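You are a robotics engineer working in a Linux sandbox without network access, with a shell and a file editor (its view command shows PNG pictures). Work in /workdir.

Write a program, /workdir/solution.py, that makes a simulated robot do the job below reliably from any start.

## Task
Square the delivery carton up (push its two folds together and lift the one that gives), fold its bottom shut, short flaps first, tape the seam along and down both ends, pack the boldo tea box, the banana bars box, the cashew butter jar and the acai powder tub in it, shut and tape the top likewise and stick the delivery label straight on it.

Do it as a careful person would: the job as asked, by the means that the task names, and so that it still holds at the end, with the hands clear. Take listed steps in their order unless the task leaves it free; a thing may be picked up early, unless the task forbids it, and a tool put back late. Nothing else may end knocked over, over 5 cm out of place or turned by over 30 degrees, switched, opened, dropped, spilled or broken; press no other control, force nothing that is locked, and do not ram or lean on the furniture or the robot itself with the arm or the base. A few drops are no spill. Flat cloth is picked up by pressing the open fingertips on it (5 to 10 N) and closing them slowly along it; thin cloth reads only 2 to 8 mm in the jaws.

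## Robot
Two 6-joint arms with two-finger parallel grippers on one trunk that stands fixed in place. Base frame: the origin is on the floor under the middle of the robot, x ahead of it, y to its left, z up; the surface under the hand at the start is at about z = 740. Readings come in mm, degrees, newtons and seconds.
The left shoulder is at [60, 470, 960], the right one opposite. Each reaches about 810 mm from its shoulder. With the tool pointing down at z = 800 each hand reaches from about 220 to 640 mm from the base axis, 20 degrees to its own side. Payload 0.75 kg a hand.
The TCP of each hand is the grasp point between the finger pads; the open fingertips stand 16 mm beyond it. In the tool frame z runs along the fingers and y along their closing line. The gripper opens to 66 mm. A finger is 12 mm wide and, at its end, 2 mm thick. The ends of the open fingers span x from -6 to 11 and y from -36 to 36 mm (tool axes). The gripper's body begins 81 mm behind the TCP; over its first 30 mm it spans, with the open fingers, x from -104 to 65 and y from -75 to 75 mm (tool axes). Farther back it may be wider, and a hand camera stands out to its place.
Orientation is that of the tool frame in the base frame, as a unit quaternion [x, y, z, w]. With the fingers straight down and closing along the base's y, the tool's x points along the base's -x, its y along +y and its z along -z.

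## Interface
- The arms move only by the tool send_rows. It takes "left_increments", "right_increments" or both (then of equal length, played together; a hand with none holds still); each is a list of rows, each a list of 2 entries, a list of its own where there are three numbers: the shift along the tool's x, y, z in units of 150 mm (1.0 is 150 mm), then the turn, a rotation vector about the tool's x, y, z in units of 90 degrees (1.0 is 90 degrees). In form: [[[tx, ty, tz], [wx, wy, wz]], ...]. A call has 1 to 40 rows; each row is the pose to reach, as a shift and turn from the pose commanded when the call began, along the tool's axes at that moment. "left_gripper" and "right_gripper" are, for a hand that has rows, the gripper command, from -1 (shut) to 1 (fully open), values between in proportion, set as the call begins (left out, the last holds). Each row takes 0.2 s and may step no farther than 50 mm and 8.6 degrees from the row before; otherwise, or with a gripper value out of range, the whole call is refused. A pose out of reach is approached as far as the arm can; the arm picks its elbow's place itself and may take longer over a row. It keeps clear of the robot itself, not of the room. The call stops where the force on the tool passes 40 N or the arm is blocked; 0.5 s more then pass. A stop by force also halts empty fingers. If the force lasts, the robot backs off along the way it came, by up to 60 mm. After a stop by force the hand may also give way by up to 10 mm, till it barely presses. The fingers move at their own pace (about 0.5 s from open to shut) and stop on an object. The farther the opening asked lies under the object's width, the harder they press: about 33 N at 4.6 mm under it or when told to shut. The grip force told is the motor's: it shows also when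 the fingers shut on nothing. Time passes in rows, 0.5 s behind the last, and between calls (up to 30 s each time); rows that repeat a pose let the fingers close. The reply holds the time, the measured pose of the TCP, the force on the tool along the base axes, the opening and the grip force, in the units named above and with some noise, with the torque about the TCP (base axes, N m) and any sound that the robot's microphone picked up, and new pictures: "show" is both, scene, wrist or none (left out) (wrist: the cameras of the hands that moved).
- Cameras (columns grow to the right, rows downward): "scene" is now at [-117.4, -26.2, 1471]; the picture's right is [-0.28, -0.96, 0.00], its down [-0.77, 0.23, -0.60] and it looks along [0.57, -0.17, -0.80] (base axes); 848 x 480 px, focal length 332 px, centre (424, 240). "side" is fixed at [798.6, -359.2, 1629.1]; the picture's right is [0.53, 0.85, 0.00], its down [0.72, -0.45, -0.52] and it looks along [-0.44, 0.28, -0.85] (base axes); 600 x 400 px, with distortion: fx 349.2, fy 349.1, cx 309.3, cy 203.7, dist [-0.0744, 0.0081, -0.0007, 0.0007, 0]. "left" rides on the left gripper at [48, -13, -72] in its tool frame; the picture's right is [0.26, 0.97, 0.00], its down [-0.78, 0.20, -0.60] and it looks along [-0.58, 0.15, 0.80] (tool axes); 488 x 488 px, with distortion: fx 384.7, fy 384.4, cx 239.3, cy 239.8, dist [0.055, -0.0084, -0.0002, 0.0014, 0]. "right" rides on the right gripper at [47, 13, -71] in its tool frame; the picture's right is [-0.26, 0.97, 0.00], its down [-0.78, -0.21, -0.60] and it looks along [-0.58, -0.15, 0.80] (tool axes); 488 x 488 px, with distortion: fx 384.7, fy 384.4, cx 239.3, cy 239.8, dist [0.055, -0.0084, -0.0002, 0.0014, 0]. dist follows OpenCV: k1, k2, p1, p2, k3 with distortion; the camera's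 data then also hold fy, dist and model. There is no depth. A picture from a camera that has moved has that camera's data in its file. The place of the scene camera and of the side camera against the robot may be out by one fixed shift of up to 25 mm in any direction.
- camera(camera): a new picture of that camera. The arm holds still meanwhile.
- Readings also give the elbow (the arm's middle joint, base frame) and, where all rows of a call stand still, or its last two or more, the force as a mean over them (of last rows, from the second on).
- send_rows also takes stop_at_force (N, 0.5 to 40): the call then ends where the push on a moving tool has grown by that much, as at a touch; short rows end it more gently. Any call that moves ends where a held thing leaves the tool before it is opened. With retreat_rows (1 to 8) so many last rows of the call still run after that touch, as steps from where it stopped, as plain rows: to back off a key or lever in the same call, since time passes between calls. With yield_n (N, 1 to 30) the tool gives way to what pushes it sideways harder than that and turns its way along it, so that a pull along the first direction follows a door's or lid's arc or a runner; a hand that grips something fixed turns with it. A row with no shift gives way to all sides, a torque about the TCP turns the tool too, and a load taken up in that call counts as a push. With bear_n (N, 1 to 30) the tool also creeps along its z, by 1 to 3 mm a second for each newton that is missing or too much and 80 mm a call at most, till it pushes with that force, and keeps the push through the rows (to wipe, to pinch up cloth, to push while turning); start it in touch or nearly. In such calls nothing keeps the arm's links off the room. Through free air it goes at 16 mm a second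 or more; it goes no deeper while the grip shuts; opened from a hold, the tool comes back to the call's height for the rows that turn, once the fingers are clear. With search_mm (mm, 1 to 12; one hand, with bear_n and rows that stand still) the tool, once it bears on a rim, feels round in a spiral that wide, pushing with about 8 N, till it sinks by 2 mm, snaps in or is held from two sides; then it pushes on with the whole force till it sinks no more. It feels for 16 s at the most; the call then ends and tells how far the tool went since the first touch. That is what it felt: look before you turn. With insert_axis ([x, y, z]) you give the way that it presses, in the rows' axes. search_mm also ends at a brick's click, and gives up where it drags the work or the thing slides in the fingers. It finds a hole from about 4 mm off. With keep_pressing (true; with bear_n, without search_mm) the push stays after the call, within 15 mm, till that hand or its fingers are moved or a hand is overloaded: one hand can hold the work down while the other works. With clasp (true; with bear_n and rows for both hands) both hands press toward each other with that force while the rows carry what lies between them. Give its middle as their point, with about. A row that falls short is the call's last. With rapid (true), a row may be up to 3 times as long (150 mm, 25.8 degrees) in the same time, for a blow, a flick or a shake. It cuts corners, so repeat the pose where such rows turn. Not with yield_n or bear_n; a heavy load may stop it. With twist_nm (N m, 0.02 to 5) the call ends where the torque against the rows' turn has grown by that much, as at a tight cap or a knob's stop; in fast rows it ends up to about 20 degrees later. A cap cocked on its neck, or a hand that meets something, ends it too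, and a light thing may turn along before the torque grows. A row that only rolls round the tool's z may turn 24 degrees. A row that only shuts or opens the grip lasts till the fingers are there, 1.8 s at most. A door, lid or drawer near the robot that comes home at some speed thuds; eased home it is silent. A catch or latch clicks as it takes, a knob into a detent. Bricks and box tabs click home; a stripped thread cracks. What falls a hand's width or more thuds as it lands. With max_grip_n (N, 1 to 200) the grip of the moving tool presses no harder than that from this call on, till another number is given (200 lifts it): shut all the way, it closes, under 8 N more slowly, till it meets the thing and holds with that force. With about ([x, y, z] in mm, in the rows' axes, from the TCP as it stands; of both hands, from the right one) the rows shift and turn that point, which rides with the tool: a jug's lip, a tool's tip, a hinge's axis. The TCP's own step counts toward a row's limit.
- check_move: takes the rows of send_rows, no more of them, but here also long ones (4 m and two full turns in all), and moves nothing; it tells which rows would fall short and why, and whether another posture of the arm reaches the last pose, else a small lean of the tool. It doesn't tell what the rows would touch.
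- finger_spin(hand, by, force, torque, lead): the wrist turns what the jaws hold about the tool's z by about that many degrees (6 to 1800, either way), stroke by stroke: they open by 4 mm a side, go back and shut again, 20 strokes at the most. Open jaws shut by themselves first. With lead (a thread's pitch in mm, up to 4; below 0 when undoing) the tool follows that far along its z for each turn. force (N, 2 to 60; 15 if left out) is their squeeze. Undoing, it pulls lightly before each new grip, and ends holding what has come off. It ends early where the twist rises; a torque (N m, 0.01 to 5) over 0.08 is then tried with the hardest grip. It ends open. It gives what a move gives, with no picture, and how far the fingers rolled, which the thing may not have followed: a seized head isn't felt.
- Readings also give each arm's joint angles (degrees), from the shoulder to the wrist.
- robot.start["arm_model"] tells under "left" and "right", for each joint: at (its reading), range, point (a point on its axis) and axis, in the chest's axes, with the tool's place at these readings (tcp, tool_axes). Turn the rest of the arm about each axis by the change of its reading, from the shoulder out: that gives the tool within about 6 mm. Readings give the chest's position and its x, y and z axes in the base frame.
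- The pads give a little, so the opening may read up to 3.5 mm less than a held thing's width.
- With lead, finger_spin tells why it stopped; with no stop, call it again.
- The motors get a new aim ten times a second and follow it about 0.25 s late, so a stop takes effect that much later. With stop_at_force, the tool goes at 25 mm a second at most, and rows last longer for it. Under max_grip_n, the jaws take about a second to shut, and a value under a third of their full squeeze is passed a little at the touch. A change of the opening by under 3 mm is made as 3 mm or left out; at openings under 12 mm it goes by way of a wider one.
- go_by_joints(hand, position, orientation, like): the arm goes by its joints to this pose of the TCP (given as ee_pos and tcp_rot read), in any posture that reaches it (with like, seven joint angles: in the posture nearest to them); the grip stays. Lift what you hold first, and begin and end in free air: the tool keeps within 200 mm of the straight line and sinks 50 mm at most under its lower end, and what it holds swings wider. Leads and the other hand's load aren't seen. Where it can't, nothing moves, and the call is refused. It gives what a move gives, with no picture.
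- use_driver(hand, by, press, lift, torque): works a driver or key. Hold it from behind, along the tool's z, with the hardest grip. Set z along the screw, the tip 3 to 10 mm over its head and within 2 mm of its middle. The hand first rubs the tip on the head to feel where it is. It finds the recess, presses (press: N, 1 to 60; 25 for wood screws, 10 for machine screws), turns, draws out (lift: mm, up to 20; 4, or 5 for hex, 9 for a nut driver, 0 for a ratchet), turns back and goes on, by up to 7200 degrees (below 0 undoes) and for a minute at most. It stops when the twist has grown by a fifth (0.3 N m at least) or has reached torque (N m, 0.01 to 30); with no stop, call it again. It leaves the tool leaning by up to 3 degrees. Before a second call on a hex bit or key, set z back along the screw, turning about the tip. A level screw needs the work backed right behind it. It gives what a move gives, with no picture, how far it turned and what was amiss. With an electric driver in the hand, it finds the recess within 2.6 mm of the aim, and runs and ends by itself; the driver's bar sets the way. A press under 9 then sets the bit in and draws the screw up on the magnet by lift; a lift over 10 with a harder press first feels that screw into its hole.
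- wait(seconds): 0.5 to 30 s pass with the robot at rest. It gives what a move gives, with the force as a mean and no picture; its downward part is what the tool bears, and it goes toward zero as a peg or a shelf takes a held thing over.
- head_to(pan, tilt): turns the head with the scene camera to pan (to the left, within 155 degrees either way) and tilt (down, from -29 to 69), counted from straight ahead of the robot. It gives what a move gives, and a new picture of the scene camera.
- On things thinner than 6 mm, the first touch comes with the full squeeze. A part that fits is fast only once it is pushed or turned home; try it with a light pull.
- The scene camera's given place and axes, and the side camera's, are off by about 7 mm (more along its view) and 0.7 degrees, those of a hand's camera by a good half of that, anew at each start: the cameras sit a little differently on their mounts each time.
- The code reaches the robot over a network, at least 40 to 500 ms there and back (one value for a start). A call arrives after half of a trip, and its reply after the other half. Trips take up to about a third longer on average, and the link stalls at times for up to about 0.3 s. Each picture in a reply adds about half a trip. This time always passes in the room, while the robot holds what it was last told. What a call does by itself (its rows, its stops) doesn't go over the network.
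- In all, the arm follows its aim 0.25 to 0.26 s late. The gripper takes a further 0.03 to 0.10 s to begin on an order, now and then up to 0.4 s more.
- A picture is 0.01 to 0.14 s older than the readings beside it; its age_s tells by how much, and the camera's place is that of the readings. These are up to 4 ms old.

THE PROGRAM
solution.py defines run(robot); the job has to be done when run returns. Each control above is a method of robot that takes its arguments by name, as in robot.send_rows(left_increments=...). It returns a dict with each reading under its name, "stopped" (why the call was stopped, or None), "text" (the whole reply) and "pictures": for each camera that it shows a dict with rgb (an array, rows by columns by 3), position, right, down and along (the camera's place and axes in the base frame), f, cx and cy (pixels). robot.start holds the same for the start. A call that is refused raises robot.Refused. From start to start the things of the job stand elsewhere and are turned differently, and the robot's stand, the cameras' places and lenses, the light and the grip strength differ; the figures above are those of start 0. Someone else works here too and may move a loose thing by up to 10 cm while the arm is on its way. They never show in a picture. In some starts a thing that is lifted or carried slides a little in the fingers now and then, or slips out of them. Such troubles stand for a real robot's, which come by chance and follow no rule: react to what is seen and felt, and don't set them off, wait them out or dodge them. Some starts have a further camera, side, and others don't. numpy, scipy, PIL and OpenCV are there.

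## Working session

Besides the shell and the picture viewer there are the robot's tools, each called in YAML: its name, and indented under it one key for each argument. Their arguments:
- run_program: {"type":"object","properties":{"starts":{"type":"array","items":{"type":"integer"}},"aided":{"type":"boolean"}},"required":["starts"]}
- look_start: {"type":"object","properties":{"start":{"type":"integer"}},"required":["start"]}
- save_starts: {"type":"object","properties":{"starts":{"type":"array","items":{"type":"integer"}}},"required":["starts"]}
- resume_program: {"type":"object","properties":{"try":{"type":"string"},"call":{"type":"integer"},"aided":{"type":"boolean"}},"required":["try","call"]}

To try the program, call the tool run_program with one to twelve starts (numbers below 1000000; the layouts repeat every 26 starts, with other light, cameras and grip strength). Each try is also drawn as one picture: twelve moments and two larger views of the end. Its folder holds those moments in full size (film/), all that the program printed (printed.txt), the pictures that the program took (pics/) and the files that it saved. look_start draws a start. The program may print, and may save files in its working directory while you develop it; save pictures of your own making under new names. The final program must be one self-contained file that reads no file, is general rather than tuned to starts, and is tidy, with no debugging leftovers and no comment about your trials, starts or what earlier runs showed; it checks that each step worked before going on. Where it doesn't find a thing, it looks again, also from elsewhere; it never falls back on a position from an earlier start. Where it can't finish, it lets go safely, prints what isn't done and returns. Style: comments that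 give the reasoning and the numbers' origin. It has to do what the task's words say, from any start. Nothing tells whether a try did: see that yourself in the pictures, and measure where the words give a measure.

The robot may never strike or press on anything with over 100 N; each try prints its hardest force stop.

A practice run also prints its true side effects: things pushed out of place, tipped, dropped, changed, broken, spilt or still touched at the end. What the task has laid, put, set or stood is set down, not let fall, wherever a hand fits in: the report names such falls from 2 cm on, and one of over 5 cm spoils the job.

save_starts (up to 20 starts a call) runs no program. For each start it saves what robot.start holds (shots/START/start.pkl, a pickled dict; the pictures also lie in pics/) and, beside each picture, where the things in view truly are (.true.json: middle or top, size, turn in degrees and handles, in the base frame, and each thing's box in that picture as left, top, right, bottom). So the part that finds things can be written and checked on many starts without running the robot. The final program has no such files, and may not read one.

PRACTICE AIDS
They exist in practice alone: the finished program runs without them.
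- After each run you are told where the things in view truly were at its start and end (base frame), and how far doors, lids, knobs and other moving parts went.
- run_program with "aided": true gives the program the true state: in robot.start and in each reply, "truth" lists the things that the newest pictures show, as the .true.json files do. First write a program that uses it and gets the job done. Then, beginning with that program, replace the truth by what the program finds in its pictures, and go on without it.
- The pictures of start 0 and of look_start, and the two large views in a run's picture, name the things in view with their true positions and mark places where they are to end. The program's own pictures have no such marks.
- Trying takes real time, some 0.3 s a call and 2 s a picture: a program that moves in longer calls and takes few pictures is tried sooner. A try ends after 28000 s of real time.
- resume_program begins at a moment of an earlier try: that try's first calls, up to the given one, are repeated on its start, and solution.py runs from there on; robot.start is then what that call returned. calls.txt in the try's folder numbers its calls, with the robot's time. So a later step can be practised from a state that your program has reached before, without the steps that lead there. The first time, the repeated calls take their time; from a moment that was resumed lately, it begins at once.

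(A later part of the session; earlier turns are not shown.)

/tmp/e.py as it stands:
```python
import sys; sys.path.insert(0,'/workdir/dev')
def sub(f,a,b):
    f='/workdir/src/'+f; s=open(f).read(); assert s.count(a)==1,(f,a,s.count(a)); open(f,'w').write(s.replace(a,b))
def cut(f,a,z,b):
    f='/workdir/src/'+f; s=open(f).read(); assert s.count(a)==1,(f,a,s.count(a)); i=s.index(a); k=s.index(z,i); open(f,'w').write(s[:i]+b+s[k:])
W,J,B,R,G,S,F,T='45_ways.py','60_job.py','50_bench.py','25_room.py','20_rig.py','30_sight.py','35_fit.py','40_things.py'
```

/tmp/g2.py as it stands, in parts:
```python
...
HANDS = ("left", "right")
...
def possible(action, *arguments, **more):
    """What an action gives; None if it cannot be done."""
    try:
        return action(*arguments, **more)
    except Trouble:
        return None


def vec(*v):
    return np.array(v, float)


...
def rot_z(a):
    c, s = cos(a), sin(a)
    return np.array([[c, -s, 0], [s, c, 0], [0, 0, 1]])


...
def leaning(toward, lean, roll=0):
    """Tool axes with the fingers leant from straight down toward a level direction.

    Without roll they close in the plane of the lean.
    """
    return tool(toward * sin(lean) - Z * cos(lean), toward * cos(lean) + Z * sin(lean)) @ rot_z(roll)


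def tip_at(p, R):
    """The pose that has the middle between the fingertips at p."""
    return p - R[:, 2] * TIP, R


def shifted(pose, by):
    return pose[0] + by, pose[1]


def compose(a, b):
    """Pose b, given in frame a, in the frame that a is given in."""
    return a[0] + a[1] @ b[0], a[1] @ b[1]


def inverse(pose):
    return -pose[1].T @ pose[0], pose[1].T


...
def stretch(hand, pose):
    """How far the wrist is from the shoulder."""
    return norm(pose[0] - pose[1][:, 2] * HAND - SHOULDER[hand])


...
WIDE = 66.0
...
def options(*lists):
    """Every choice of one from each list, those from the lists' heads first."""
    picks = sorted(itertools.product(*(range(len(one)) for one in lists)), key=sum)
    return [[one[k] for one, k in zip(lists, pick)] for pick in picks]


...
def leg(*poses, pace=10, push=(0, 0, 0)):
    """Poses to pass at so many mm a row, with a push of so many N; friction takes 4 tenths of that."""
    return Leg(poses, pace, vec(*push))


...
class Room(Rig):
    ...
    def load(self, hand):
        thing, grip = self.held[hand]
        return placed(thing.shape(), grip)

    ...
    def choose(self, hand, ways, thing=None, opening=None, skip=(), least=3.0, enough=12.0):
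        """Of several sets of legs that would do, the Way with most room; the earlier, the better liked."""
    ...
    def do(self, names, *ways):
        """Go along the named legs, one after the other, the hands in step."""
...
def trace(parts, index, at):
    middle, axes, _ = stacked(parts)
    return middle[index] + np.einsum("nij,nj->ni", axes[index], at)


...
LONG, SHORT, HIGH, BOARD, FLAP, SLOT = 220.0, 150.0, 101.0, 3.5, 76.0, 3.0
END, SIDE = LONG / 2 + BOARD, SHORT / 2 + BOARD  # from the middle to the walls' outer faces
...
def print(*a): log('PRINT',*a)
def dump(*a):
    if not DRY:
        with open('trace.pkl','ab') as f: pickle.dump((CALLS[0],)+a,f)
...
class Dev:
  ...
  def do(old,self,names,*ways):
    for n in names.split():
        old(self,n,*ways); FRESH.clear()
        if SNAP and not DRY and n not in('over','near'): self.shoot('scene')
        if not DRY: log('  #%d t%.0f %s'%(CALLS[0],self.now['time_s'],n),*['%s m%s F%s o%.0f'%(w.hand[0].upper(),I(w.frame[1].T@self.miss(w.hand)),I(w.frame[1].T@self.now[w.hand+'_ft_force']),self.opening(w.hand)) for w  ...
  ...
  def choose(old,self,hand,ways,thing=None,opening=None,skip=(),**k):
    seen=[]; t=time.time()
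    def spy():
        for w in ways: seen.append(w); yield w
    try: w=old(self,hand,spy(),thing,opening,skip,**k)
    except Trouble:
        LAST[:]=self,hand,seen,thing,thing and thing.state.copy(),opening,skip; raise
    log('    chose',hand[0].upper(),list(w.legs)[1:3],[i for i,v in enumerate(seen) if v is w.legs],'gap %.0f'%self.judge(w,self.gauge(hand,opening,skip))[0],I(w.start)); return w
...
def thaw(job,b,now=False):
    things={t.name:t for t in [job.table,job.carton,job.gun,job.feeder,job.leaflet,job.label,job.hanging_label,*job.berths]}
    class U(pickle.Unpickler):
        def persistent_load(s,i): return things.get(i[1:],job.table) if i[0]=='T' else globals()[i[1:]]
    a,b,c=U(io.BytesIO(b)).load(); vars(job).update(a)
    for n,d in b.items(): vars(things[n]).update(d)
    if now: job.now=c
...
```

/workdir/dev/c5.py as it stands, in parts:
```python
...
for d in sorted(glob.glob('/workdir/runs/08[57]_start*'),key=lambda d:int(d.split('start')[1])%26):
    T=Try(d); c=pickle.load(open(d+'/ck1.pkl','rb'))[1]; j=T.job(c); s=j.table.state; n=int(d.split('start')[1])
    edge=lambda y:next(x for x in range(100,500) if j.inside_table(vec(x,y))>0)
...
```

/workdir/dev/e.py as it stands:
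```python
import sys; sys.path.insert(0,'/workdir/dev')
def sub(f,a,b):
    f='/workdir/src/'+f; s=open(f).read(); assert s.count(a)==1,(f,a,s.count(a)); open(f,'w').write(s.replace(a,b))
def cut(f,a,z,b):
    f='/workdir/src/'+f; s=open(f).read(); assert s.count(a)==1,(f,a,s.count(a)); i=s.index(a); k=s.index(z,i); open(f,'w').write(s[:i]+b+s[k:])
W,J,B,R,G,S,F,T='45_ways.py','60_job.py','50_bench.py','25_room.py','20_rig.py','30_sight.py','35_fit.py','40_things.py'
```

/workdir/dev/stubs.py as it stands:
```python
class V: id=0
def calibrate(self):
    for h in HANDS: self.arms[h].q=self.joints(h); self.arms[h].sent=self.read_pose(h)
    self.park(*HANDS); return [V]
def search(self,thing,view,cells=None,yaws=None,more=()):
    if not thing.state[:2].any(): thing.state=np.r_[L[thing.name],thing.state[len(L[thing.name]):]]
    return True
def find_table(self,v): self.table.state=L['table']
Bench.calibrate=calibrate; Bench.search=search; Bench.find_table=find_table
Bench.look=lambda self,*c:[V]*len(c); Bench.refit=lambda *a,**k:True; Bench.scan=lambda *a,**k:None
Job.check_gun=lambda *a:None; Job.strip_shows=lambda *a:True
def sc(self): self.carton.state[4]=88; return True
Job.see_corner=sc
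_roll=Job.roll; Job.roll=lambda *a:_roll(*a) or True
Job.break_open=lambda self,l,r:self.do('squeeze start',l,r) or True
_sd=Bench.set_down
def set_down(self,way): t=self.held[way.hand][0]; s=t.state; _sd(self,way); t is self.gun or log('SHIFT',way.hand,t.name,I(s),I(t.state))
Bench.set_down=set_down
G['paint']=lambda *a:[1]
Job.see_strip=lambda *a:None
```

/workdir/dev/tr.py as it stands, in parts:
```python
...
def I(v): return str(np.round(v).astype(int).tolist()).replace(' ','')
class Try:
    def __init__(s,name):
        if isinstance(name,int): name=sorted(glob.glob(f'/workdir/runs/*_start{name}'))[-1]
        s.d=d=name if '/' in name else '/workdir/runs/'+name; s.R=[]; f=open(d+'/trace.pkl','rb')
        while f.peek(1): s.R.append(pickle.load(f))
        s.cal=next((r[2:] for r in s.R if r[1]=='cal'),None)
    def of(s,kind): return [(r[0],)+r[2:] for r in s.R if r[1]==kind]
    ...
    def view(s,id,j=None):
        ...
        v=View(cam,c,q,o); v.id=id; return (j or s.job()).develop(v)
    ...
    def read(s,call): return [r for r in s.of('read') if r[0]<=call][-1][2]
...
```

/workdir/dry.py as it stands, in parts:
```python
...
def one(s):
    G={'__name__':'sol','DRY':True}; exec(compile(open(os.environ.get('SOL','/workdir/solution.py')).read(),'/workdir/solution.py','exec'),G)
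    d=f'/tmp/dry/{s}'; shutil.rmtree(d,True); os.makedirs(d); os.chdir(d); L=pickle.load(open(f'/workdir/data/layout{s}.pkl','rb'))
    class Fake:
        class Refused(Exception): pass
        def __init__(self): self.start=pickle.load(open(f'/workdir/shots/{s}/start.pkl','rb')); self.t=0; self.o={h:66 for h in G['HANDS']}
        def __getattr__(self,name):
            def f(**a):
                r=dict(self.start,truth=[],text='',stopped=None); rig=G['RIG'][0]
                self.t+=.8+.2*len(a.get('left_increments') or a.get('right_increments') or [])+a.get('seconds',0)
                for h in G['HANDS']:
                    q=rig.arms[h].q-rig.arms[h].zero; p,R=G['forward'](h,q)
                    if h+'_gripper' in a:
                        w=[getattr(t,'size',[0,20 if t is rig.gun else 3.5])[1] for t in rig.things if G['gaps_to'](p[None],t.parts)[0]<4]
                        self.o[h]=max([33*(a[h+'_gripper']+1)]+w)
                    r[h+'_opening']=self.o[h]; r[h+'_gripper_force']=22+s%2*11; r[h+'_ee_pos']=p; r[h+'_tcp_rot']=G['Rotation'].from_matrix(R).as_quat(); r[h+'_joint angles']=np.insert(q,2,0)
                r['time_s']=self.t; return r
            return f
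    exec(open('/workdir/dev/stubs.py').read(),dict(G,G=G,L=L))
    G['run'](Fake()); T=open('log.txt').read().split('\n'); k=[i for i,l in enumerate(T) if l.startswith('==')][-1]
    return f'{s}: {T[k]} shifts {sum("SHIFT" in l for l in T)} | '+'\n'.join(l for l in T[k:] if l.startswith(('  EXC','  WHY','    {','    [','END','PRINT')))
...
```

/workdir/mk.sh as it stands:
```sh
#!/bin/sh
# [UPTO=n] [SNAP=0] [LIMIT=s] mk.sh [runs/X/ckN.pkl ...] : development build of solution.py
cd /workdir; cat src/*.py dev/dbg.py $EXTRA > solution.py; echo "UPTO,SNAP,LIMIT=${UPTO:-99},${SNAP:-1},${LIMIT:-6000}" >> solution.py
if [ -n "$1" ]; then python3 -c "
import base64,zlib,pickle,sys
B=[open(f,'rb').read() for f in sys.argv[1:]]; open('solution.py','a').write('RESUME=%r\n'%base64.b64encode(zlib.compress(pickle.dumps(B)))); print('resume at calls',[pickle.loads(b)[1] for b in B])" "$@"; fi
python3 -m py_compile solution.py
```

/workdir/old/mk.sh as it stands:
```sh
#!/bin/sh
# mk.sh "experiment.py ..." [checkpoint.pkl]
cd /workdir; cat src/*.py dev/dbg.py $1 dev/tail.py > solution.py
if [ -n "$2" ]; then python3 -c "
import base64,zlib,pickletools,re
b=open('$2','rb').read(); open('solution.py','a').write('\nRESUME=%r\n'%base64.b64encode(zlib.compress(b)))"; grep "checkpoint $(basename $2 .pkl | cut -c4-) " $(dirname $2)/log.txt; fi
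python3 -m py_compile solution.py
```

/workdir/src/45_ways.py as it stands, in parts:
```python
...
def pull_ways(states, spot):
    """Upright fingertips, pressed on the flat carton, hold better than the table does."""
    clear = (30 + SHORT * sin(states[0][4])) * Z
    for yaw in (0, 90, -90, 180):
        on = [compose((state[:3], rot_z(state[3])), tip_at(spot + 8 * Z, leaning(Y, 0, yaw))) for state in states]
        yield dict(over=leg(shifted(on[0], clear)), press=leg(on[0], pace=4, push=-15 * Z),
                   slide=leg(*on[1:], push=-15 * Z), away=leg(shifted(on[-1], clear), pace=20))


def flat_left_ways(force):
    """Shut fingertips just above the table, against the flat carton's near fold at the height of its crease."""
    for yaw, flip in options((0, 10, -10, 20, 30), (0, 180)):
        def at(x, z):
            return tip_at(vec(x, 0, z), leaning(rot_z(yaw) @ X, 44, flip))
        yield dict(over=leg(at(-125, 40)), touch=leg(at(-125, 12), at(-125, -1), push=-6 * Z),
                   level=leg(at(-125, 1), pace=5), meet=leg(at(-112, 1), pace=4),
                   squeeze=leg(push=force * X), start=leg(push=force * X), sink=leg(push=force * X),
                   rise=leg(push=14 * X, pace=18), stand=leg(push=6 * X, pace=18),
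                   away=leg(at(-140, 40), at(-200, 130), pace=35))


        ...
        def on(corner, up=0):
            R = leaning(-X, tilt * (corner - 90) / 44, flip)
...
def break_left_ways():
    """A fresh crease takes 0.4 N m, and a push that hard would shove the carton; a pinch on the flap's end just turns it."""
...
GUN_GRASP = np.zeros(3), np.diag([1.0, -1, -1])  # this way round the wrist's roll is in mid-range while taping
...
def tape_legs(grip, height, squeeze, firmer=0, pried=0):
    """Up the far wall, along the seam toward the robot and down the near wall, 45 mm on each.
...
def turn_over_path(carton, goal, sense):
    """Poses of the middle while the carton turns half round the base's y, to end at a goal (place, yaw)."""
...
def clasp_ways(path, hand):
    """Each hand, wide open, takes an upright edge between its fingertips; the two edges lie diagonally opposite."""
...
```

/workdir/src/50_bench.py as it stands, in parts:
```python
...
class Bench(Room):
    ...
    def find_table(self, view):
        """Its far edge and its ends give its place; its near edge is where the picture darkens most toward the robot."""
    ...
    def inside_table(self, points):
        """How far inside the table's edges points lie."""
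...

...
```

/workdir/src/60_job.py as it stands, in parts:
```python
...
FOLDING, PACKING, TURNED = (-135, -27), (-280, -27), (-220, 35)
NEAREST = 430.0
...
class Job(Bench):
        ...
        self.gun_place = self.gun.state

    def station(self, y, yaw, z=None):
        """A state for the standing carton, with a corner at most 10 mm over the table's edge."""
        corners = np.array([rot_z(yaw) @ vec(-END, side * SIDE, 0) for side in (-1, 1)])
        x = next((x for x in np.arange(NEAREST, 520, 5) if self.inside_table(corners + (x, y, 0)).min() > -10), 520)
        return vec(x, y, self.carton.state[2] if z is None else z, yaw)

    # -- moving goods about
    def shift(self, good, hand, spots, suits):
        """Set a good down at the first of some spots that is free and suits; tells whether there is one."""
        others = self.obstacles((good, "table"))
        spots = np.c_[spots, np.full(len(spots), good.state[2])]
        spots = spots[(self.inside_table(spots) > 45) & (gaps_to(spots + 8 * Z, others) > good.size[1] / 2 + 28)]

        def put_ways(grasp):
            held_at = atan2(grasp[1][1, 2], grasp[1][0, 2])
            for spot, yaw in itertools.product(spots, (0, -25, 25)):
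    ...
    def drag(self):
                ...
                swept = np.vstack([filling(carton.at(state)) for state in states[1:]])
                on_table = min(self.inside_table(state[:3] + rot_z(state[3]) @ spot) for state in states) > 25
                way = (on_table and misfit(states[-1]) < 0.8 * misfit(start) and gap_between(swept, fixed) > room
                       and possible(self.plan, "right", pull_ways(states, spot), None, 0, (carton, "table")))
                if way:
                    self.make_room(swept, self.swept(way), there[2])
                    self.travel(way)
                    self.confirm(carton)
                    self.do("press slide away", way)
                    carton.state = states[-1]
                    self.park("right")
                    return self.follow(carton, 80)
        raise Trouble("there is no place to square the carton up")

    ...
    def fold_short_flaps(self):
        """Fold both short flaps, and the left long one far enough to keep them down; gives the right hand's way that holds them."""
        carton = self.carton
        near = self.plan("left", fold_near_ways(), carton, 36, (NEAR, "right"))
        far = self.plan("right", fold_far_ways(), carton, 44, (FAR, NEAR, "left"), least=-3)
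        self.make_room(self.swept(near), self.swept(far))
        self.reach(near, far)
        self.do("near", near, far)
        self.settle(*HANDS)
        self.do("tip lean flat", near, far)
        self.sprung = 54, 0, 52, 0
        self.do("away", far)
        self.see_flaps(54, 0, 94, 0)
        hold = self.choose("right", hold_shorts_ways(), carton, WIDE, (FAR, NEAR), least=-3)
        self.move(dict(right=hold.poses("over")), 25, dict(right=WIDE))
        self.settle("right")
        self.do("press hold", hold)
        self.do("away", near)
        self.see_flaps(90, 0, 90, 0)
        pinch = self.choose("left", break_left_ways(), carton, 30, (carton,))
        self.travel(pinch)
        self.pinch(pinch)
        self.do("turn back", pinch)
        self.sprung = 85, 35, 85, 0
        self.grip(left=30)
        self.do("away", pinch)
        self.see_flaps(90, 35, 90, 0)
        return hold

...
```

```bash
cd /workdir && cat src/10_geom.py | sed -n 1,240p
```

```text
import itertools
import re
from collections import namedtuple
from functools import cached_property

import cv2
import numpy as np
from scipy.optimize import least_squares
from scipy.sparse.csgraph import dijkstra
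from scipy.spatial.distance import cdist
from scipy.spatial.transform import Rotation

# Millimetres and degrees throughout; a pose is (position, matrix of axes).
X, Y, Z = np.eye(3)
TABLE = 740.0  # about the height of its top, as given
HANDS = ("left", "right")


class Trouble(Exception):
    """A step cannot be done, or its check shows that it did not work."""


def possible(action, *arguments, **more):
    """What an action gives; None if it cannot be done."""
    try:
        return action(*arguments, **more)
    except Trouble:
        return None


def vec(*v):
    return np.array(v, float)


def norm(v):
    return float(np.linalg.norm(v))


def unit(v):
    return np.asarray(v, float) / norm(v)


def sin(a):
    return np.sin(np.radians(a))


def cos(a):
    return np.cos(np.radians(a))


def atan2(y, x):
    return np.degrees(np.arctan2(y, x))


def acos(c):
    return np.degrees(np.arccos(np.clip(c, -1, 1)))


def wrap(a, period=360):
    return (a + period / 2) % period - period / 2


def rot_x(a):
    c, s = cos(a), sin(a)
    return np.array([[1, 0, 0], [0, c, -s], [0, s, c]])


def rot_y(a):
    c, s = cos(a), sin(a)
    return np.array([[c, 0, s], [0, 1, 0], [-s, 0, c]])


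def rot_z(a):
    c, s = cos(a), sin(a)
    return np.array([[c, -s, 0], [s, c, 0], [0, 0, 1]])


def turn(v):
    """The matrix of a rotation vector."""
    return cv2.Rodrigues(np.radians(np.asarray(v, float)))[0]


def turn_of(R):
    """The rotation vector of a matrix."""
    return Rotation.from_matrix(R).as_rotvec(degrees=True)


def tool(z, y):
    """Tool axes with the fingers along z, closing as nearly along y as may be."""
    z = unit(z)
    y = unit(y - z * np.dot(y, z))
    return np.column_stack([np.cross(y, z), y, z])


def leaning(toward, lean, roll=0):
    """Tool axes with the fingers leant from straight down toward a level direction.

    Without roll they close in the plane of the lean.
    """
    return tool(toward * sin(lean) - Z * cos(lean), toward * cos(lean) + Z * sin(lean)) @ rot_z(roll)


def tip_at(p, R):
    """The pose that has the middle between the fingertips at p."""
    return p - R[:, 2] * TIP, R


def shifted(pose, by):
    return pose[0] + by, pose[1]


def compose(a, b):
    """Pose b, given in frame a, in the frame that a is given in."""
    return a[0] + a[1] @ b[0], a[1] @ b[1]


def inverse(pose):
    return -pose[1].T @ pose[0], pose[1].T


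def between(a, b, t):
    return a[0] + (b[0] - a[0]) * t, a[1] @ turn(turn_of(a[1].T @ b[1]) * t)


# A thing's shape is a list of parts: boxes, or cylinders round their z. The colour is that of the +z face.
Part = namedtuple("Part", "middle axes half colour round tag", defaults=(None, False, None))


def block(middle, size, colour=None, axes=np.eye(3), tag=None):
    return Part(vec(*middle), axes, vec(*size) / 2, colour, False, tag)


def drum(middle, radius, height, colour=None):
    return Part(vec(*middle), np.eye(3), vec(radius, radius, height / 2), colour, True)


def placed(parts, pose):
    return [Part(*compose(pose, part), *part[2:]) for part in parts]


def stacked(parts):
    """The parts' middles, axes and half sizes, each as one array."""
    return [np.array([part[k] for part in parts]) for k in range(3)]


def gaps_to(points, parts):
    """Each point's distance from the nearest part; below 0 inside."""
    middle, axes, half = stacked(parts)
    local = (points - middle[:, None]) @ axes
    drums = [part.round for part in parts]
    local[drums, :, 0], local[drums, :, 1] = np.hypot(local[drums, :, 0], local[drums, :, 1]), 0
    out = np.abs(local) - half[:, None]
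    return (np.linalg.norm(np.maximum(out, 0), axis=2) + np.minimum(out.max(2), 0)).min(0)


def filling(parts):
    """Spheres that fill the parts, each as x, y, z and radius."""
    spheres = []
    for part in parts:
        radius = min(12, *part.half)
        room = part.half - radius
        grid = np.array(list(itertools.product(*(np.linspace(-r, r, 1 + int(np.ceil(r / 18))) for r in room))))
        if part.round:
            grid[:, :2] /= np.maximum(1, np.hypot(grid[:, :1], grid[:, 1:2]) / (room[0] + 1e-9))
        spheres.append(np.c_[part.middle + grid @ part.axes.T, np.full(len(grid), radius)])
    return np.vstack(spheres)


def gap_between(spheres, parts):
    return (gaps_to(spheres[:, :3], parts) - spheres[:, 3]).min()


# ---------------------------------------------------------------- kinematics
# Link lengths and ranges as robot.start["arm_model"] gives them, without the
# fixed third joint. The left arm counts three of its joints the other way.
SHOULDER = {"left": vec(60, 470, 960), "right": vec(60, -470, 960)}
SENSE = {"left": vec(-1, 1, 1, -1, 1, -1), "right": np.ones(6)}
ELBOW, FOREARM, HAND = vec(60, 0, 300), 300.0, 199.7
LOWEST = vec(-175, -104, 2, -175, -105, -175) + 3
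HIGHEST = vec(175, 70, 178, 175, 126, 175) - 3
BENT = 8.0       # rows fall short where the wrist is straighter than this
STRETCH = 580.0  # shoulder to wrist at most; nearer the straight arm's 606, friction reads as 40 N
TIP = 16.0       # the fingertips' stand beyond the TCP


def chain(hand, q):
    """The TCP's pose, and each joint's axis with a point on it."""
    q = q * SENSE[hand]
    waist = rot_z(q[0])
    upper = waist @ rot_y(q[1])
    fore = upper @ rot_y(q[2] - 90)
    rolled = fore @ rot_x(q[3])
    bent = rolled @ rot_y(q[4])
    shoulder = SHOULDER[hand]
    elbow = shoulder + upper @ ELBOW
    wrist = elbow + fore[:, 0] * FOREARM
    axes = np.array([Z, waist[:, 1], waist[:, 1], fore[:, 0], rolled[:, 1], bent[:, 0]])
    pose = wrist + bent[:, 0] * HAND, bent @ rot_x(q[5]) @ rot_y(90)
    return pose, axes * SENSE[hand][:, None], np.array([shoulder, shoulder, elbow, wrist, wrist, wrist])


def forward(hand, q):
    return chain(hand, q)[0]


def stretch(hand, pose):
    """How far the wrist is from the shoulder."""
    return norm(pose[0] - pose[1][:, 2] * HAND - SHOULDER[hand])


def posture(hand, pose, bend=1):
    """The joint angles for a pose with the wrist bent to the side of that sign; None if out of reach."""
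    p, R = pose
    d = p - R[:, 2] * HAND - SHOULDER[hand]
    far, upper = norm(d), norm(ELBOW)
    if not 100 < far < STRETCH:
        return None
    crank = atan2(ELBOW[0], ELBOW[2])
    waist = atan2(d[1], d[0])
    lift = atan2(np.hypot(d[0], d[1]), d[2]) - crank \
        - acos((upper ** 2 + far ** 2 - FOREARM ** 2) / (2 * upper * far))
    elbow = 180 + crank - acos((upper ** 2 + FOREARM ** 2 - far ** 2) / (2 * upper * FOREARM))
    M = (rot_z(waist) @ rot_y(lift + elbow - 90)).T @ R @ rot_y(-90)
    s = np.sign(bend)
    q = SENSE[hand] * (waist, lift, elbow, atan2(s * M[1, 0], -s * M[2, 0]), s * acos(M[0, 0]),
                       atan2(s * M[0, 1], s * M[0, 2]))
    return q if np.all(q >= LOWEST) and np.all(q <= HIGHEST) and abs(q[4]) >= BENT else None


def weight_torques(hand, q, load):
    """Gravity's torque on each joint (N m), with rough link masses and a load (kg) at the TCP."""
    (p, R), axes, points = chain(hand, q)
    torques = np.zeros(6)
    for mass, at, joints in ((0.85, points[2], 2), (0.6, points[3], 3),
                             (0.7, p - 100 * R[:, 2], 6), (load, p, 6)):
        arms = np.cross(at - points[:joints], -Z)
        torques[:joints] += mass * 9.81e-3 * (arms * axes[:joints]).sum(1)
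    return torques
```

```bash
cd /workdir && cat >> dev/stubs.py <<'EOF'
import os as _os
if _os.environ.get('OFF'):
    _o=[float(v) for v in _os.environ['OFF'].split(',')]
    Job.station=lambda self,y,yaw,z=None: vec(_o[0],y+_o[1],self.carton.state[2] if z is None else z,yaw+_o[2])
EOF
sed -i "s#d=f'/tmp/dry/{s}';#d=f'/tmp/dry/{s}'+os.environ.get('OFF','');#" dry.py
cat > dev/tol.sh <<'EOF'
#!/bin/bash
# tol.sh LAYOUT x,dy,dyaw ... : dry runs with all stations moved
n=$1; shift; printf '%s\n' "$@" | xargs -P2 -I{} sh -c "echo \"{} \$(OFF={} /workdir/dry.py $n | cut -c1-260)\""
EOF
chmod +x dev/tol.sh
cd dev && python3 - <<'EOF'
from e import *
sub(W,'''        yield dict(over=leg(shifted(on[0], clear)), press=leg(on[0], pace=4, push=-15 * Z),
''','''        yield dict(over=leg(shifted(on[0], clear)), touch=leg(on[0], pace=4, push=-3 * Z), press=leg(on[0], push=-15 * Z),
''')
EOF
grep -h "press R" /workdir/runs/08[57]_*/log.txt | grep " o0" | cut -c1-90; grep -h -B6 -A3 "passed its limit" /workdir/runs/087_start{26,30}/log.txt | cut -c1-200
```

```text
  #79 t197 press R m[-3,-4,4] F[-7,-9,28] o0 C[347,-87,742] y-84 t0 W2 
  #127 t276 press R m[-4,-2,4] F[-9,-6,32] o0 W2 
  #137 t305 press R m[-3,-2,4] F[-4,-3,29] o0 W2 
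  #147 t333 press R m[-3,-2,4] F[-4,-3,26] o0 W2 
  #82 t188 press R m[-3,-2,4] F[-6,-4,22] o0 C[518,-49,742] y-74 t0 W2 
  #92 t205 press R m[-4,0,5] F[-6,-4,24] o0 C[473,-101,742] y-79 t0 W2 
  #107 t212 press R m[-5,-1,4] F[-10,-4,28] o0 C[492,-227,742] y-86 t0 W2 
  #126 t260 press R m[-6,0,0] F[-6,0,29] o0 C[422,-290,746] y-124 t2 W2 
  #136 t279 press R m[-5,0,1] F[-5,0,24] o0 C[424,-217,746] y-103 t2 W2 
  #146 t296 press R m[-5,-3,4] F[-12,-7,27] o0 C[446,-173,742] y-94 t0 W2 
  #156 t313 press R m[-5,-1,4] F[-9,-6,27] o0 C[436,-165,742] y-91 t0 W2 
  #153 t262 press R m[-5,-3,3] F[-6,-4,31] o0 C[359,-268,742] y-83 t0 W2 
  #163 t278 press R m[-5,-3,2] F[-7,-4,28] o0 C[411,-207,742] y-88 t0 W2 
  #112 t253 press R m[-5,-3,4] F[-15,-7,26] o0 C[503,-165,742] y-73 t0 W2 
  #102 t242 press R m[-5,-2,4] F[-12,-6,26] o0 C[492,-152,742] y-84 t0 W2 
  #107 t208 press R m[-3,-1,4] F[-8,-5,23] o0 C[512,-127,742] y-101 t0 W2 
  #117 t222 press R m[-4,-1,5] F[-6,-4,25] o0 C[453,-148,742] y-98 t0 W2 
  #127 t236 press R m[-3,-3,5] F[-6,-6,26] o0 C[440,-153,742] y-96 t0 W2 
  #137 t250 press R m[-5,-2,4] F[-14,-10,28] o0 C[435,-154,742] y-96 t0 W2 
  #147 t264 press R m[-6,-1,1] F[-8,-2,24] o0 C[433,-155,746] y-96 t2 W2 
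  #99 t238 press R m[-5,-1,3] F[-8,-2,23] o0 C[458,-223,746] y-53 t2 W2 
  #109 t258 press R m[-5,-2,4] F[-12,-5,27] o0 C[437,-195,746] y-72 t2 W2 
  #119 t277 press R m[-6,-1,2] F[-7,0,26] o0 C[416,-169,746] y-85 t2 W2 
  #105 t208 press R m[-5,0,1] F[-3,-1,21] o0 W2 
  #100 t267 press R m[-5,-2,5] F[-11,-7,33] o0 
  #108 t292 press R m[-5,-3,5] F[-3,-2,21] o0 
  #136 t272 press R m[-4,-1,1] F[-2,0,22] o0 
  #100 t225 press R m[-4,-3,4] F[-8,-6,35] o0 
  #142 t305 press R m[-5,-3,4] F[-6,-6,35] o0 
  #150 t326 press R m[-5,-4,4] F[-3,-3,25] o0 
  #157 t343 press R m[-6,-4,4] F[-2,-2,23] o0 
  #95 t209 press R m[-4,-2,6] F[-11,-2,30] o0 
  #102 t223 press R m[-3,0,6] F[-8,-3,28] o0 
  #109 t238 press R m[-3,-4,5] F[-6,-4,30] o0 
  #120 t274 press R m[-5,-1,4] F[-9,-2,35] o0 
  #127 t288 press R m[-5,-1,0] F[-3,1,18] o0 
  #97 t229 press R m[-5,-3,4] F[-15,-8,26] o0 
  #104 t251 press R m[-4,-1,4] F[-4,-2,28] o0 
  #96 t215 press R m[-4,-1,2] F[-8,-3,22] o0 
  #103 t230 press R m[-4,-2,3] F[-7,-5,26] o0 
  #102 t284 press R m[-5,-1,5] F[-6,-4,28] o0 
  #109 t303 press R m[-2,-2,5] F[-6,-5,27] o0 
  #116 t241 press R m[-4,-2,5] F[-9,-4,31] o0 
  #123 t255 press R m[-6,-1,2] F[-8,-2,25] o0 
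  #130 t270 press R m[-3,-2,5] F[-5,-4,25] o0 
  #85 t230 up L m[-1,-1,-1] F[4,-4,-8] o49 
  #91 t242 down L m[3,-2,3] F[-3,3,6] o49 
  #93 t246 up L m[1,-2,2] F[0,0,-6] o66 
    see acai powder tub [95] 0.54 [332,328,737,24] d[-1,0,0,0]
    see carton [99] 0.58 [383,-186,737,-91,2] d[0,1,0,0,0]
  #100 t267 press R m[-5,-2,5] F[-11,-7,33] o0 
  ! 101 send_rows ['stops so far: 1, the hardest at 40 N', 'stopped in row 2 (right hand): the force on the tool passed its limit at 40 N (the readings are from after the stop); the commanded pose is 
  EXC <run_path>.Trouble: a move was stopped: stopped in row 2 (right hand): the force on the tool passed its limit at 40 N (the readings are from after the stop); the commanded pose is now the measur
  RECOVER
  ! 102 send_rows ['stops so far: 1, the hardest at 40 N'] None
  ! 103 send_rows ['stops so far: 1, the hardest at 40 N'] None
--
  #131 t284 up L m[-1,2,-2] F[8,-13,-9] o53 
  #135 t290 down L m[2,2,3] F[-5,5,8] o53 
  #137 t294 up L m[-1,2,-1] F[2,-2,-6] o66 
    see cashew butter jar [139] 0.52 [471,231,737,4] d[-1,0,0,0]
    see carton [141] 0.49 [339,-187,739,-92,2] d[-2,0,0,0,0]
  #142 t305 press R m[-5,-3,4] F[-6,-6,35] o0 
  ! 143 send_rows ['stops so far: 1, the hardest at 40 N', 'stopped in row 2 (right hand): the force on the tool passed its limit at 40 N (the readings are from after the stop); the commanded pose is 
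  EXC <run_path>.Trouble: a move was stopped: stopped in row 2 (right hand): the force on the tool passed its limit at 40 N (the readings are from after the stop); the commanded pose is now the measur
  RECOVER
  ! 144 send_rows ['stops so far: 1, the hardest at 40 N'] None
  ! 145 send_rows ['stops so far: 1, the hardest at 40 N'] None
```

```bash
cd /workdir/dev && python3 - <<'EOF'
from e import *
cut(W,'''        on = [compose((state[:3], rot_z(state[3])), tip_at(spot + 8 * Z''','''

def flat_left_ways''','''        on = [compose((state[:3], rot_z(state[3])), tip_at(spot + 10 * Z, leaning(Y, 0, yaw))) for state in states]
        yield dict(over=leg(shifted(on[0], clear)), press=leg(on[0], pace=4, push=-14 * Z),
                   slide=leg(*on[1:], push=-14 * Z), away=leg(shifted(on[-1], clear), pace=20))
''')
sub(J,'''                    self.do("press slide away", way)
''','''                    self.do("press", way)
                    way.offset = np.clip((self.now["right_ft_force"][2] - 22) / 2.5, -2, 6) * Z  # 22 N, at 2.5 N a mm
                    self.do("slide away", way)
''')
EOF
cd .. && ./mk.sh && time dev/tol.sh 6 412,0,0 430,0,0 467,-5,-1 490,0,0 510,0,0 490,-18,0 490,18,0 490,0,6 490,0,-6 430,-18,0 430,18,0 430,0,6 430,0,-6 2>&1
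```

```text
412,0,0 6: == 12 stick the label on #358 t843 real 29 shifts 6 | END #387 t901 real 30
430,0,0 6: == 12 stick the label on #369 t868 real 34 shifts 7 | END #398 t928 real 36
490,0,0 6: == 5 turn the carton over #148 t355 real 16 shifts 2 |   EXC sol.Trouble: the hands have no room to turn the carton over < turn_over:2361 < go:2611
END #148 t355 real 16
510,0,0 6: == 3 shut the bottom #67 t162 real 9 shifts 2 |   EXC sol.Trouble: the right hand has no room or reach for its next move < choose:633 < choose:2557 < fold_short_flaps:2137 < shut:2157 < go:2611
  WHY right ['over', 'press', 'hold', 'away'] 0 reachable of 9 []
    [('over', 603), ('press', 602), ('press', 599), ('press', 595), ('hold', 589), '[17,96,147]', ('away', 585), ('away', 598)]
    [('over', 603), ('press', 602), ('press', 599), ('press', 595), ('hold', 589), '[-163,-96,-33]', ('away', 585), ('away', 598)]
END #77 t186 real 10
467,-5,-1 6: == 12 stick the label on #361 t849 real 33 shifts 6 | END #388 t910 real 35
490,18,0 6: == 3 shut the bottom #67 t162 real 8 shifts 2 |   EXC sol.Trouble: the right hand has no room or reach for its next move < choose:633 < choose:2557 < fold_short_flaps:2137 < shut:2157 < go:2611
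  WHY right ['over', 'press', 'hold', 'away'] 0 reachable of 9 []
    [('over', 596), ('press', 594), ('press', 591), ('press', 586), ('hold', 580), '[17,93,149]', '[17,100,150]', ('away', 591)]
    [('over', 596), ('press', 594), ('press', 591), ('press', 586), ('hold', 580), '[-163,-93,-31]', '[-163,-100,-30]', ('away', 591)]
END #77 t185 real 10
490,0,6 6: == 3 shut the bottom #67 t161 real 8 shifts 2 |   EXC sol.Trouble: the right hand has no room or reach for its next move < choose:633 < choose:2557 < fold_short_flaps:2137 < shut:2157 < go:2611
  WHY right ['over', 'press', 'hold', 'away'] 0 reachable of 9 []
    [('over', 594), ('press', 594), ('press', 591), ('press', 587), ('hold', 580), '[16,95,142]', '[16,102,143]', ('away', 588)]
    [('over', 594), ('press', 594), ('press', 591), ('press', 587), ('hold', 580), '[-164,-95,-38]', '[-164,-102,-37]', ('away', 588)]
END #77 t185 real 9
490,-18,0 6: == 11 tape the top #313 t732 real 26 shifts 6 |   EXC sol.Trouble: the left hand has no room or reach for its next move < choose:633 < choose:2557 < tape:2329 < go:2611
  WHY left ['over', 'press', 'away'] 62 reachable of 96 [-1. -1.  2.  2.  2.  2.]
    [ over[9] press[2] away[9]
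    {'label feeder': 2, 'right': 7}
END #336 t795 real 28
490,0,-6 6: == 5 turn the carton over #146 t354 real 14 shifts 2 |   EXC sol.Trouble: the hands have no room to turn the carton over < turn_over:2361 < go:2611
END #146 t354 real 14
430,-18,0 6: == 12 stick the label on #371 t874 real 34 shifts 7 | END #400 t932 real 35
430,18,0 6: == 12 stick the label on #360 t842 real 33 shifts 6 | END #389 t906 real 35
430,0,6 6: == 12 stick the label on #351 t828 real 28 shifts 6 | END #378 t889 real 29
430,0,-6 6: == 12 stick the label on #362 t852 real 32 shifts 6 | END #389 t913 real 34
real	2m49.826s
user	5m22.019s
sys	0m0.776s
```

```bash
cd /workdir/dev && cat c6.py; cat > c7.py <<'EOF'
from tr import *
import re
last={}
for d in sorted(glob.glob('/workdir/runs/0[78]*_start*')):
    if os.path.exists(d+'/ck1.pkl') and os.path.exists(d+'/trace.pkl') and os.path.exists(d+'/ck0.pkl'): last[int(d.split('start')[1])%26]=d
out={}
for n,d in sorted(last.items()):
    try:
        t=Try(d); 
        class F: start=None
        j=Job(F); thaw(j,pickle.load(open(d+'/ck1.pkl','rb'))[2],True)
        v=t.view([r[0] for r in t.of('view') if r[1]=='scene'][0],j); th=j.things; j.things=[]; j.find_table(v); j.things=th
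        out[n]=j.table.state
        print(n,d[-11:],I(j.table.state),[int(j.station(*s)[0]) for s in (FOLDING,PACKING,TURNED)],'feeder',I(j.feeder.state),'gun',I(j.gun.state),'leaf',I(j.leaflet.state),flush=True)
    except Exception as e: print(n,d,repr(e)[:100])
pickle.dump(out,open('/workdir/data/tables.pkl','wb'))
EOF
python3 c7.py
```

```text
from tr import *
from multiprocessing import Pool
def one(d):
    try: T=Try(d); c=T.of('refit')[0][0]; assert T.cal
    except Exception: return
    j=T.job(c); j.things=[]; j.top=TABLE; v=T.view([r[0] for r in T.of('view') if r[1]=='scene'][0],j); old=T.job().table.state; j.find_table(v); s=j.table.state; n=int(d.split('start')[1])
    edge=lambda y:next(x for x in range(50,500) if j.inside_table(vec(x,y))>0)
    return n%26,'%s e%d'%(I(s[[0,1,3,4]]),edge(-130))+('!' if np.abs(s-old).max()>12 else '')
R=[r for r in Pool(2).map(one,sorted(glob.glob('/workdir/runs/08[2-7]_start*'))) if r]
for n in range(26): print(n,*[t for k,t in R if k==n])
0 087_start26 [954,-226,740,3,720] [430, 430, 430] feeder [557,100,737,4] gun [430,-616,765,14,0] leaf [637,-261,737,4]
1 087_start27 [953,-368,740,-12,737] [430, 430, 430] feeder [650,51,743,-12] gun [323,-601,771,-3,0] leaf [619,-318,744,-12]
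2 /085_start2 [996,14,740,14,724] [430, 455, 440] feeder [573,203,736,39] gun [626,-447,763,17] leaf [725,-73,733,7]
3 087_start29 [1005,-224,740,3,728] [430, 430, 430] feeder [585,123,743,20] gun [462,-584,771,-1,0] leaf [624,-210,743,2]
4 087_start30 [915,-306,740,-6,718] [430, 430, 430] feeder [606,94,738,18] gun [353,-635,767,11,0] leaf [650,-293,737,4]
5 /085_start5 [966,-230,740,1,717] [430, 430, 430] feeder [615,140,737,14] gun [437,-626,764,-5] leaf [715,-234,735,5]
6 087_start32 [953,-342,740,-5,739] [430, 430, 430] feeder [545,24,741,-2] gun [344,-659,770,-5,0] leaf [711,-199,743,-11]
7 087_start33 [995,-359,740,-3,740] [430, 430, 430] feeder [624,-15,742,26] gun [457,-675,770,-8,0] leaf [654,-346,742,-4]
8 087_start34 [1004,-123,740,4,724] [430, 430, 430] feeder [667,160,741,15] gun [467,-519,768,11,0] leaf [697,-224,740,3]
9 085_start35 [1005,-186,740,-4,720] [430, 430, 430] feeder [713,139,740,1] gun [496,-551,769,16] leaf [726,-152,741,-5]
10 087_start36 [1065,-241,740,1,724] [470, 470, 470] feeder [684,104,735,1] gun [519,-603,763,11,0] leaf [744,-261,733,1]
11 082_start11 [1006,-89,740,4,720] [430, 430, 430] feeder [640,237,738,12] gun [580,-477,765,9] leaf [682,-130,737,-1]
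12 087_start38 [985,-245,740,0,732] [430, 430, 430] feeder [606,105,742,0] gun [425,-603,769,9,0] leaf [657,-262,741,-1]
13 087_start39 [955,-388,740,-7,726] [430, 430, 430] feeder [648,52,738,-11] gun [339,-691,767,-11,0] leaf [694,-361,739,-8]
14 082_start14 [1074,-65,740,10,735] [475, 500, 485] feeder [681,187,740,23] gun [599,-546,768,19] leaf [752,-130,739,1]
15 085_start41 [965,-234,740,0,718] [430, 430, 430] feeder [612,59,740,18] gun [420,-577,768,-10] leaf [734,-158,740,3]
16 085_start16 [945,-141,740,3,714] [430, 430, 430] feeder [607,136,740,16] gun [415,-574,770,24] leaf [599,-165,740,2]
17 085_start17 [943,-276,740,-3,729] [430, 430, 430] feeder [549,95,744,14] gun [341,-583,773,5] leaf [648,-238,745,-21]
18 085_start18 [903,-327,740,-8,717] [430, 430, 430] feeder [595,82,741,-11] gun [330,-611,769,2] leaf [672,-258,741,-12]
19 087_start45 [1015,-144,740,2,724] [430, 430, 430] feeder [678,162,740,8] gun [526,-523,766,-2,0] leaf [720,-190,738,-3]
20 087_start46 [1065,-56,740,5,724] [475, 490, 485] feeder [665,258,742,-8] gun [575,-511,769,32,0] leaf [760,-64,741,14]
21 085_start21 [984,-239,740,1,725] [430, 430, 430] feeder [595,155,742,-6] gun [448,-605,771,-3] leaf [731,-161,743,-3]
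22 085_start22 [927,-445,740,-15,721] [430, 430, 430] feeder [564,24,737,-20] gun [275,-687,768,-8] leaf [650,-284,737,-12]
23 085_start23 [944,-395,740,-10,712] [430, 430, 430] feeder [664,50,735,-38] gun [354,-678,765,8] leaf [713,-315,734,-8]
24 085_start24 [1036,-124,740,8,730] [430, 455, 445] feeder [647,185,740,11] gun [605,-590,771,29] leaf [706,-136,742,6]
25 085_start25 [985,-219,740,-4,716] [430, 430, 430] feeder [692,135,735,17] gun [443,-569,764,7] leaf [703,-197,733,2]
```

```bash
cd /workdir/dev && cat > c8.py <<'EOF'
from tr import *
class F: start=None
def load(k):
    j=Job(F); thaw(j,pickle.load(open(f'/tmp/dry/6430,0,0/ck{k}.pkl','rb'))[2],True); j.things=[j.carton]; return j
steps=dict(n=('left',fold_near_ways),f=('right',fold_far_ways),H=('right',hold_shorts_ways),B=('left',break_left_ways),l=('left',fold_left_ways),r=('right',fold_right_ways),s=('left',hold_shut_ways),d=('left',hold_down_ways))
W={k:list(f()) for k,(h,f) in steps.items()}
def need(j,k):
    h=steps[k][0]; c=j.carton.pose
    return min(max(stretch(h,compose(c,p)) for l in legs.values() for p in l.poses) for legs in W[k])
for k in(3,10):
    j=load(k); print('z',j.carton.state[2])
    for x,y,yaw in [(430,-135,-27),(475,-135,-27),(475,-150,-27),(475,-120,-27),(475,-135,-33),(475,-135,-21)]:
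        j.carton.state[[0,1,3]]=x,y,yaw
        T=tape_legs(inverse(GUN_GRASP),j.carton.state[2],28)
        print(x,y,yaw,{s:int(need(j,s)) for s in steps},'tape',int(max(stretch('right',compose(j.carton.pose,p)) for l in T.values() for p in l.poses)))
EOF
python3 c8.py
```

```text
z 917.0
430 -135 -27 {'n': 502, 'f': 482, 'H': 526, 'B': 514, 'l': 472, 'r': 346, 's': 515, 'd': 490} tape 481
475 -135 -27 {'n': 522, 'f': 518, 'H': 560, 'B': 524, 'l': 495, 'r': 379, 's': 538, 'd': 518} tape 522
475 -150 -27 {'n': 535, 'f': 511, 'H': 554, 'B': 539, 'l': 508, 'r': 371, 's': 550, 'd': 529} tape 521
475 -120 -27 {'n': 510, 'f': 524, 'H': 567, 'B': 510, 'l': 483, 'r': 387, 's': 526, 'd': 507} tape 525
475 -135 -33 {'n': 518, 'f': 510, 'H': 553, 'B': 501, 'l': 497, 'r': 376, 's': 536, 'd': 527} tape 495
475 -135 -21 {'n': 530, 'f': 527, 'H': 568, 'B': 550, 'l': 498, 'r': 384, 's': 540, 'd': 512} tape 549
z 844.5
430 -135 -27 {'n': 492, 'f': 461, 'H': 497, 'B': 520, 'l': 463, 'r': 324, 's': 498, 'd': 483} tape 460
475 -135 -27 {'n': 513, 'f': 494, 'H': 535, 'B': 530, 'l': 486, 'r': 360, 's': 522, 'd': 511} tape 503
475 -150 -27 {'n': 526, 'f': 485, 'H': 528, 'B': 545, 'l': 499, 'r': 351, 's': 534, 'd': 522} tape 501
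475 -120 -27 {'n': 500, 'f': 504, 'H': 542, 'B': 516, 'l': 474, 'r': 368, 's': 510, 'd': 499} tape 505
475 -135 -33 {'n': 508, 'f': 495, 'H': 526, 'B': 507, 'l': 487, 'r': 357, 's': 520, 'd': 520} tape 475
475 -135 -21 {'n': 521, 'f': 502, 'H': 545, 'B': 556, 'l': 489, 'r': 365, 's': 524, 'd': 505} tape 531
```

```bash
cd /workdir/dev && cat > c9.py <<'EOF'
from tr import *
class F: start=None
def load(k):
    j=Job(F); thaw(j,pickle.load(open(f'/tmp/dry/6430,0,0/ck{k}.pkl','rb'))[2],True); j.things=[j.carton]; return j
j=load(5)
for x,y,yaw in [(430,-135,-27),(475,-135,-27),(475,-135,-31),(490,-135,-27),(490,-135,-32),(510,-135,-33),(475,-165,-31),(475,-105,-31),(475,-135,-21),(475,-135,-41)]:
    c=j.carton; c.state[[0,1,3]]=x,y,yaw; ok=[]
    for k,(dy, dyaw, sense) in enumerate(options((0, -40, 40, -80, 80), (0, 15, -15, 30), (1, -1))):
        goal=vec(x+10,TURNED[0]+dy,j.top+BOARD+HIGH,TURNED[1]+dyaw); path=turn_over_path(c,goal,sense)
        r=[possible(j.choose,h,clasp_ways(path,h),None,WIDE,(c,*HANDS)) is not None for h in HANDS]
        ok.append('.LRX'[r[0]+2*r[1]])
    print(x,y,yaw,''.join(ok),flush=True)
EOF
time python3 c9.py
```

```text
430 -135 -27 XXXXXRXXXRXXRXXRXRXXRRRXXRXRRXXXRXXXXXXX
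475 -135 -27 XRXRXRRRXRXRRXXRXRXXRRRXXRXRRXXXRRXRRRXX
475 -135 -31 XXXRXRRRXRXRRXXRXRXXRRRXXRXRRXXXRRXRRRXX
490 -135 -27 RRXRXRRXXRXRRXXRXRXXRRRXRRXRRXXXRRXRRRXX
490 -135 -32 RRXRXRRXXRXRRXXRXRXXRRRXRRXRRXXXRRXRRRXX
510 -135 -33 RRXRRRRRXRXRRRXRRRXXRRRXRRXRRXXXRRXRRRXX
475 -165 -31 XRXRXRRRXRXRRXXRXRXXRRRXRRXRRXXXRRXRRRXX
475 -105 -31 XXXRXRRRXRXRRXXRXRXXRRRXXRXRRXXXRRXRRRXX
475 -135 -21 XRXRXRRRXRXRRXXRXRXXRRRXXRXRRXXXRRXRRRXX
475 -135 -41 XXXRXRRRXRXRRXXRXRXXRRRXXRXRRXXXRRXRRRXX
real	2m21.039s
user	2m21.111s
sys	0m0.068s
```

```bash
cd /workdir/dev && python3 - <<'EOF'
from e import *
import pickle
T_=pickle.load(open('/workdir/data/tables.pkl','rb'))
for n,s in T_.items():
    f=f'/workdir/data/layout{n}.pkl'; L=pickle.load(open(f,'rb')); L['table']=s; pickle.dump(L,open(f,'wb'))
cut(J,'''        """A state for the standing carton, with a corner at most 10 mm''','''
    # -- moving goods about''','''        """A state for the standing carton, with a corner at most 10 mm over the table's edge.

        Farther out it is turned as the way from the right shoulder turns, by a degree in 13 mm.
        """
        corners = np.array([rot_z(yaw) @ vec(-END, side * SIDE, 0) for side in (-1, 1)])
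        x = next((x for x in np.arange(NEAREST, 520, 5) if self.inside_table(corners + (x, y, 0)).min() > -10), 520)
        return vec(x, y, self.carton.state[2] if z is None else z, yaw - (x - NEAREST) / 13)
''')
sub(J,'''pinch = self.choose("left", break_left_ways(), carton, 30, (carton,))''','''pinch = self.choose("left", break_left_ways(), carton, 30, (carton, "stand"))''')
EOF
cd .. && python3 - <<'EOF'
s=open('dev/stubs.py').read()
s=s[:s.index("    Job.station=")]+'''    _st=Job.station; Job.station=lambda self,*a: _st(self,*a)+vec(_o[0],_o[1],0,_o[2])
'''
open('dev/stubs.py','w').write(s)
EOF
./mk.sh && (for n in 14 20 10 6 7 22; do dev/tol.sh $n 0,0,0 18,0,0 0,18,0 0,-18,0 0,0,6 0,0,-6 -18,0,0 8,12,3; done > /tmp/tol.txt 2>&1 &) ; sleep 570; cat /tmp/tol.txt | cut -c1-220
```

```text
18,0,0 14: == 12 stick the label on #356 t841 real 28 shifts 6 | END #385 t902 real 29
0,0,0 14: == 12 stick the label on #356 t836 real 28 shifts 6 | END #385 t896 real 29
0,18,0 14: == 12 stick the label on #355 t828 real 28 shifts 6 | END #382 t888 real 29
0,-18,0 14: == 12 stick the label on #354 t825 real 30 shifts 6 | END #383 t885 real 31
0,0,6 14: == 12 stick the label on #354 t831 real 29 shifts 6 | END #381 t891 real 30
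0,0,-6 14: == 12 stick the label on #347 t815 real 27 shifts 6 | END #376 t875 real 28
-18,0,0 14: == 12 stick the label on #355 t831 real 26 shifts 6 | END #382 t892 real 27
8,12,3 14: == 12 stick the label on #354 t825 real 28 shifts 6 | END #381 t885 real 29
18,0,0 20: == 12 stick the label on #344 t812 real 26 shifts 6 | END #373 t871 real 27
0,0,0 20: == 12 stick the label on #345 t813 real 27 shifts 6 | END #374 t873 real 29
0,18,0 20: == 12 stick the label on #342 t809 real 29 shifts 6 | END #371 t868 real 30
0,-18,0 20: == 12 stick the label on #345 t813 real 28 shifts 6 | END #374 t872 real 29
0,0,-6 20: == 12 stick the label on #343 t809 real 29 shifts 6 | END #372 t869 real 30
0,0,6 20: == 12 stick the label on #349 t828 real 32 shifts 6 | END #378 t888 real 33
-18,0,0 20: == 12 stick the label on #345 t816 real 30 shifts 6 | END #374 t875 real 31
8,12,3 20: == 12 stick the label on #350 t826 real 32 shifts 6 | END #379 t885 real 33
18,0,0 10: == 12 stick the label on #345 t818 real 29 shifts 6 | END #374 t877 real 30
0,0,0 10: == 12 stick the label on #355 t831 real 30 shifts 6 | END #384 t890 real 31
0,18,0 10: == 12 stick the label on #370 t858 real 29 shifts 7 | END #399 t918 real 30
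0,-18,0 10: == 12 stick the label on #349 t805 real 30 shifts 5 | END #378 t864 real 31
0,0,6 10: == 12 stick the label on #351 t831 real 29 shifts 6 | END #380 t891 real 30
0,0,-6 10: == 12 stick the label on #364 t849 real 28 shifts 7 | END #393 t908 real 30
-18,0,0 10: == 12 stick the label on #351 t822 real 27 shifts 6 | END #380 t881 real 29
8,12,3 10: == 12 stick the label on #355 t832 real 28 shifts 6 | END #384 t891 real 29
18,0,0 6: == 12 stick the label on #359 t845 real 33 shifts 6 | END #388 t904 real 35
0,0,0 6: == 12 stick the label on #369 t867 real 38 shifts 7 | END #398 t926 real 39
0,18,0 6: == 12 stick the label on #360 t845 real 35 shifts 6 | END #389 t910 real 36
0,-18,0 6: == 12 stick the label on #372 t876 real 33 shifts 7 | END #401 t935 real 35
0,0,6 6: == 12 stick the label on #353 t827 real 30 shifts 6 | END #380 t888 real 32
0,0,-6 6: == 12 stick the label on #352 t831 real 33 shifts 6 | END #379 t891 real 35
-18,0,0 6: == 12 stick the label on #358 t836 real 31 shifts 6 | END #387 t894 real 33
8,12,3 6: == 12 stick the label on #359 t847 real 35 shifts 6 | END #388 t907 real 37
0,0,0 7: == 12 stick the label on #372 t866 real 28 shifts 7 | END #415 t963 real 31
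18,0,0 7: == 12 stick the label on #381 t881 real 30 shifts 7 |   EXC sol.Trouble: the left hand has no room or reach for its next move < choose:633 < choose:2560 < picking:2413 < take_label:2419 < stick_label:2431 < go:
  WHY left ['over', 'lay', 'peel', 'away'] 1 reachable of 1 [0.]
    [ over[34] lay[31,31,21,10,0] peel[10,32] away[44]
    {'label feeder': 0}
END #396 t917 real 32
0,18,0 7: == 5 turn the carton over #163 t388 real 15 shifts 3 |   EXC sol.Trouble: the hands have no room to turn the carton over < turn_over:2364 < go:2614
END #163 t388 real 15
```

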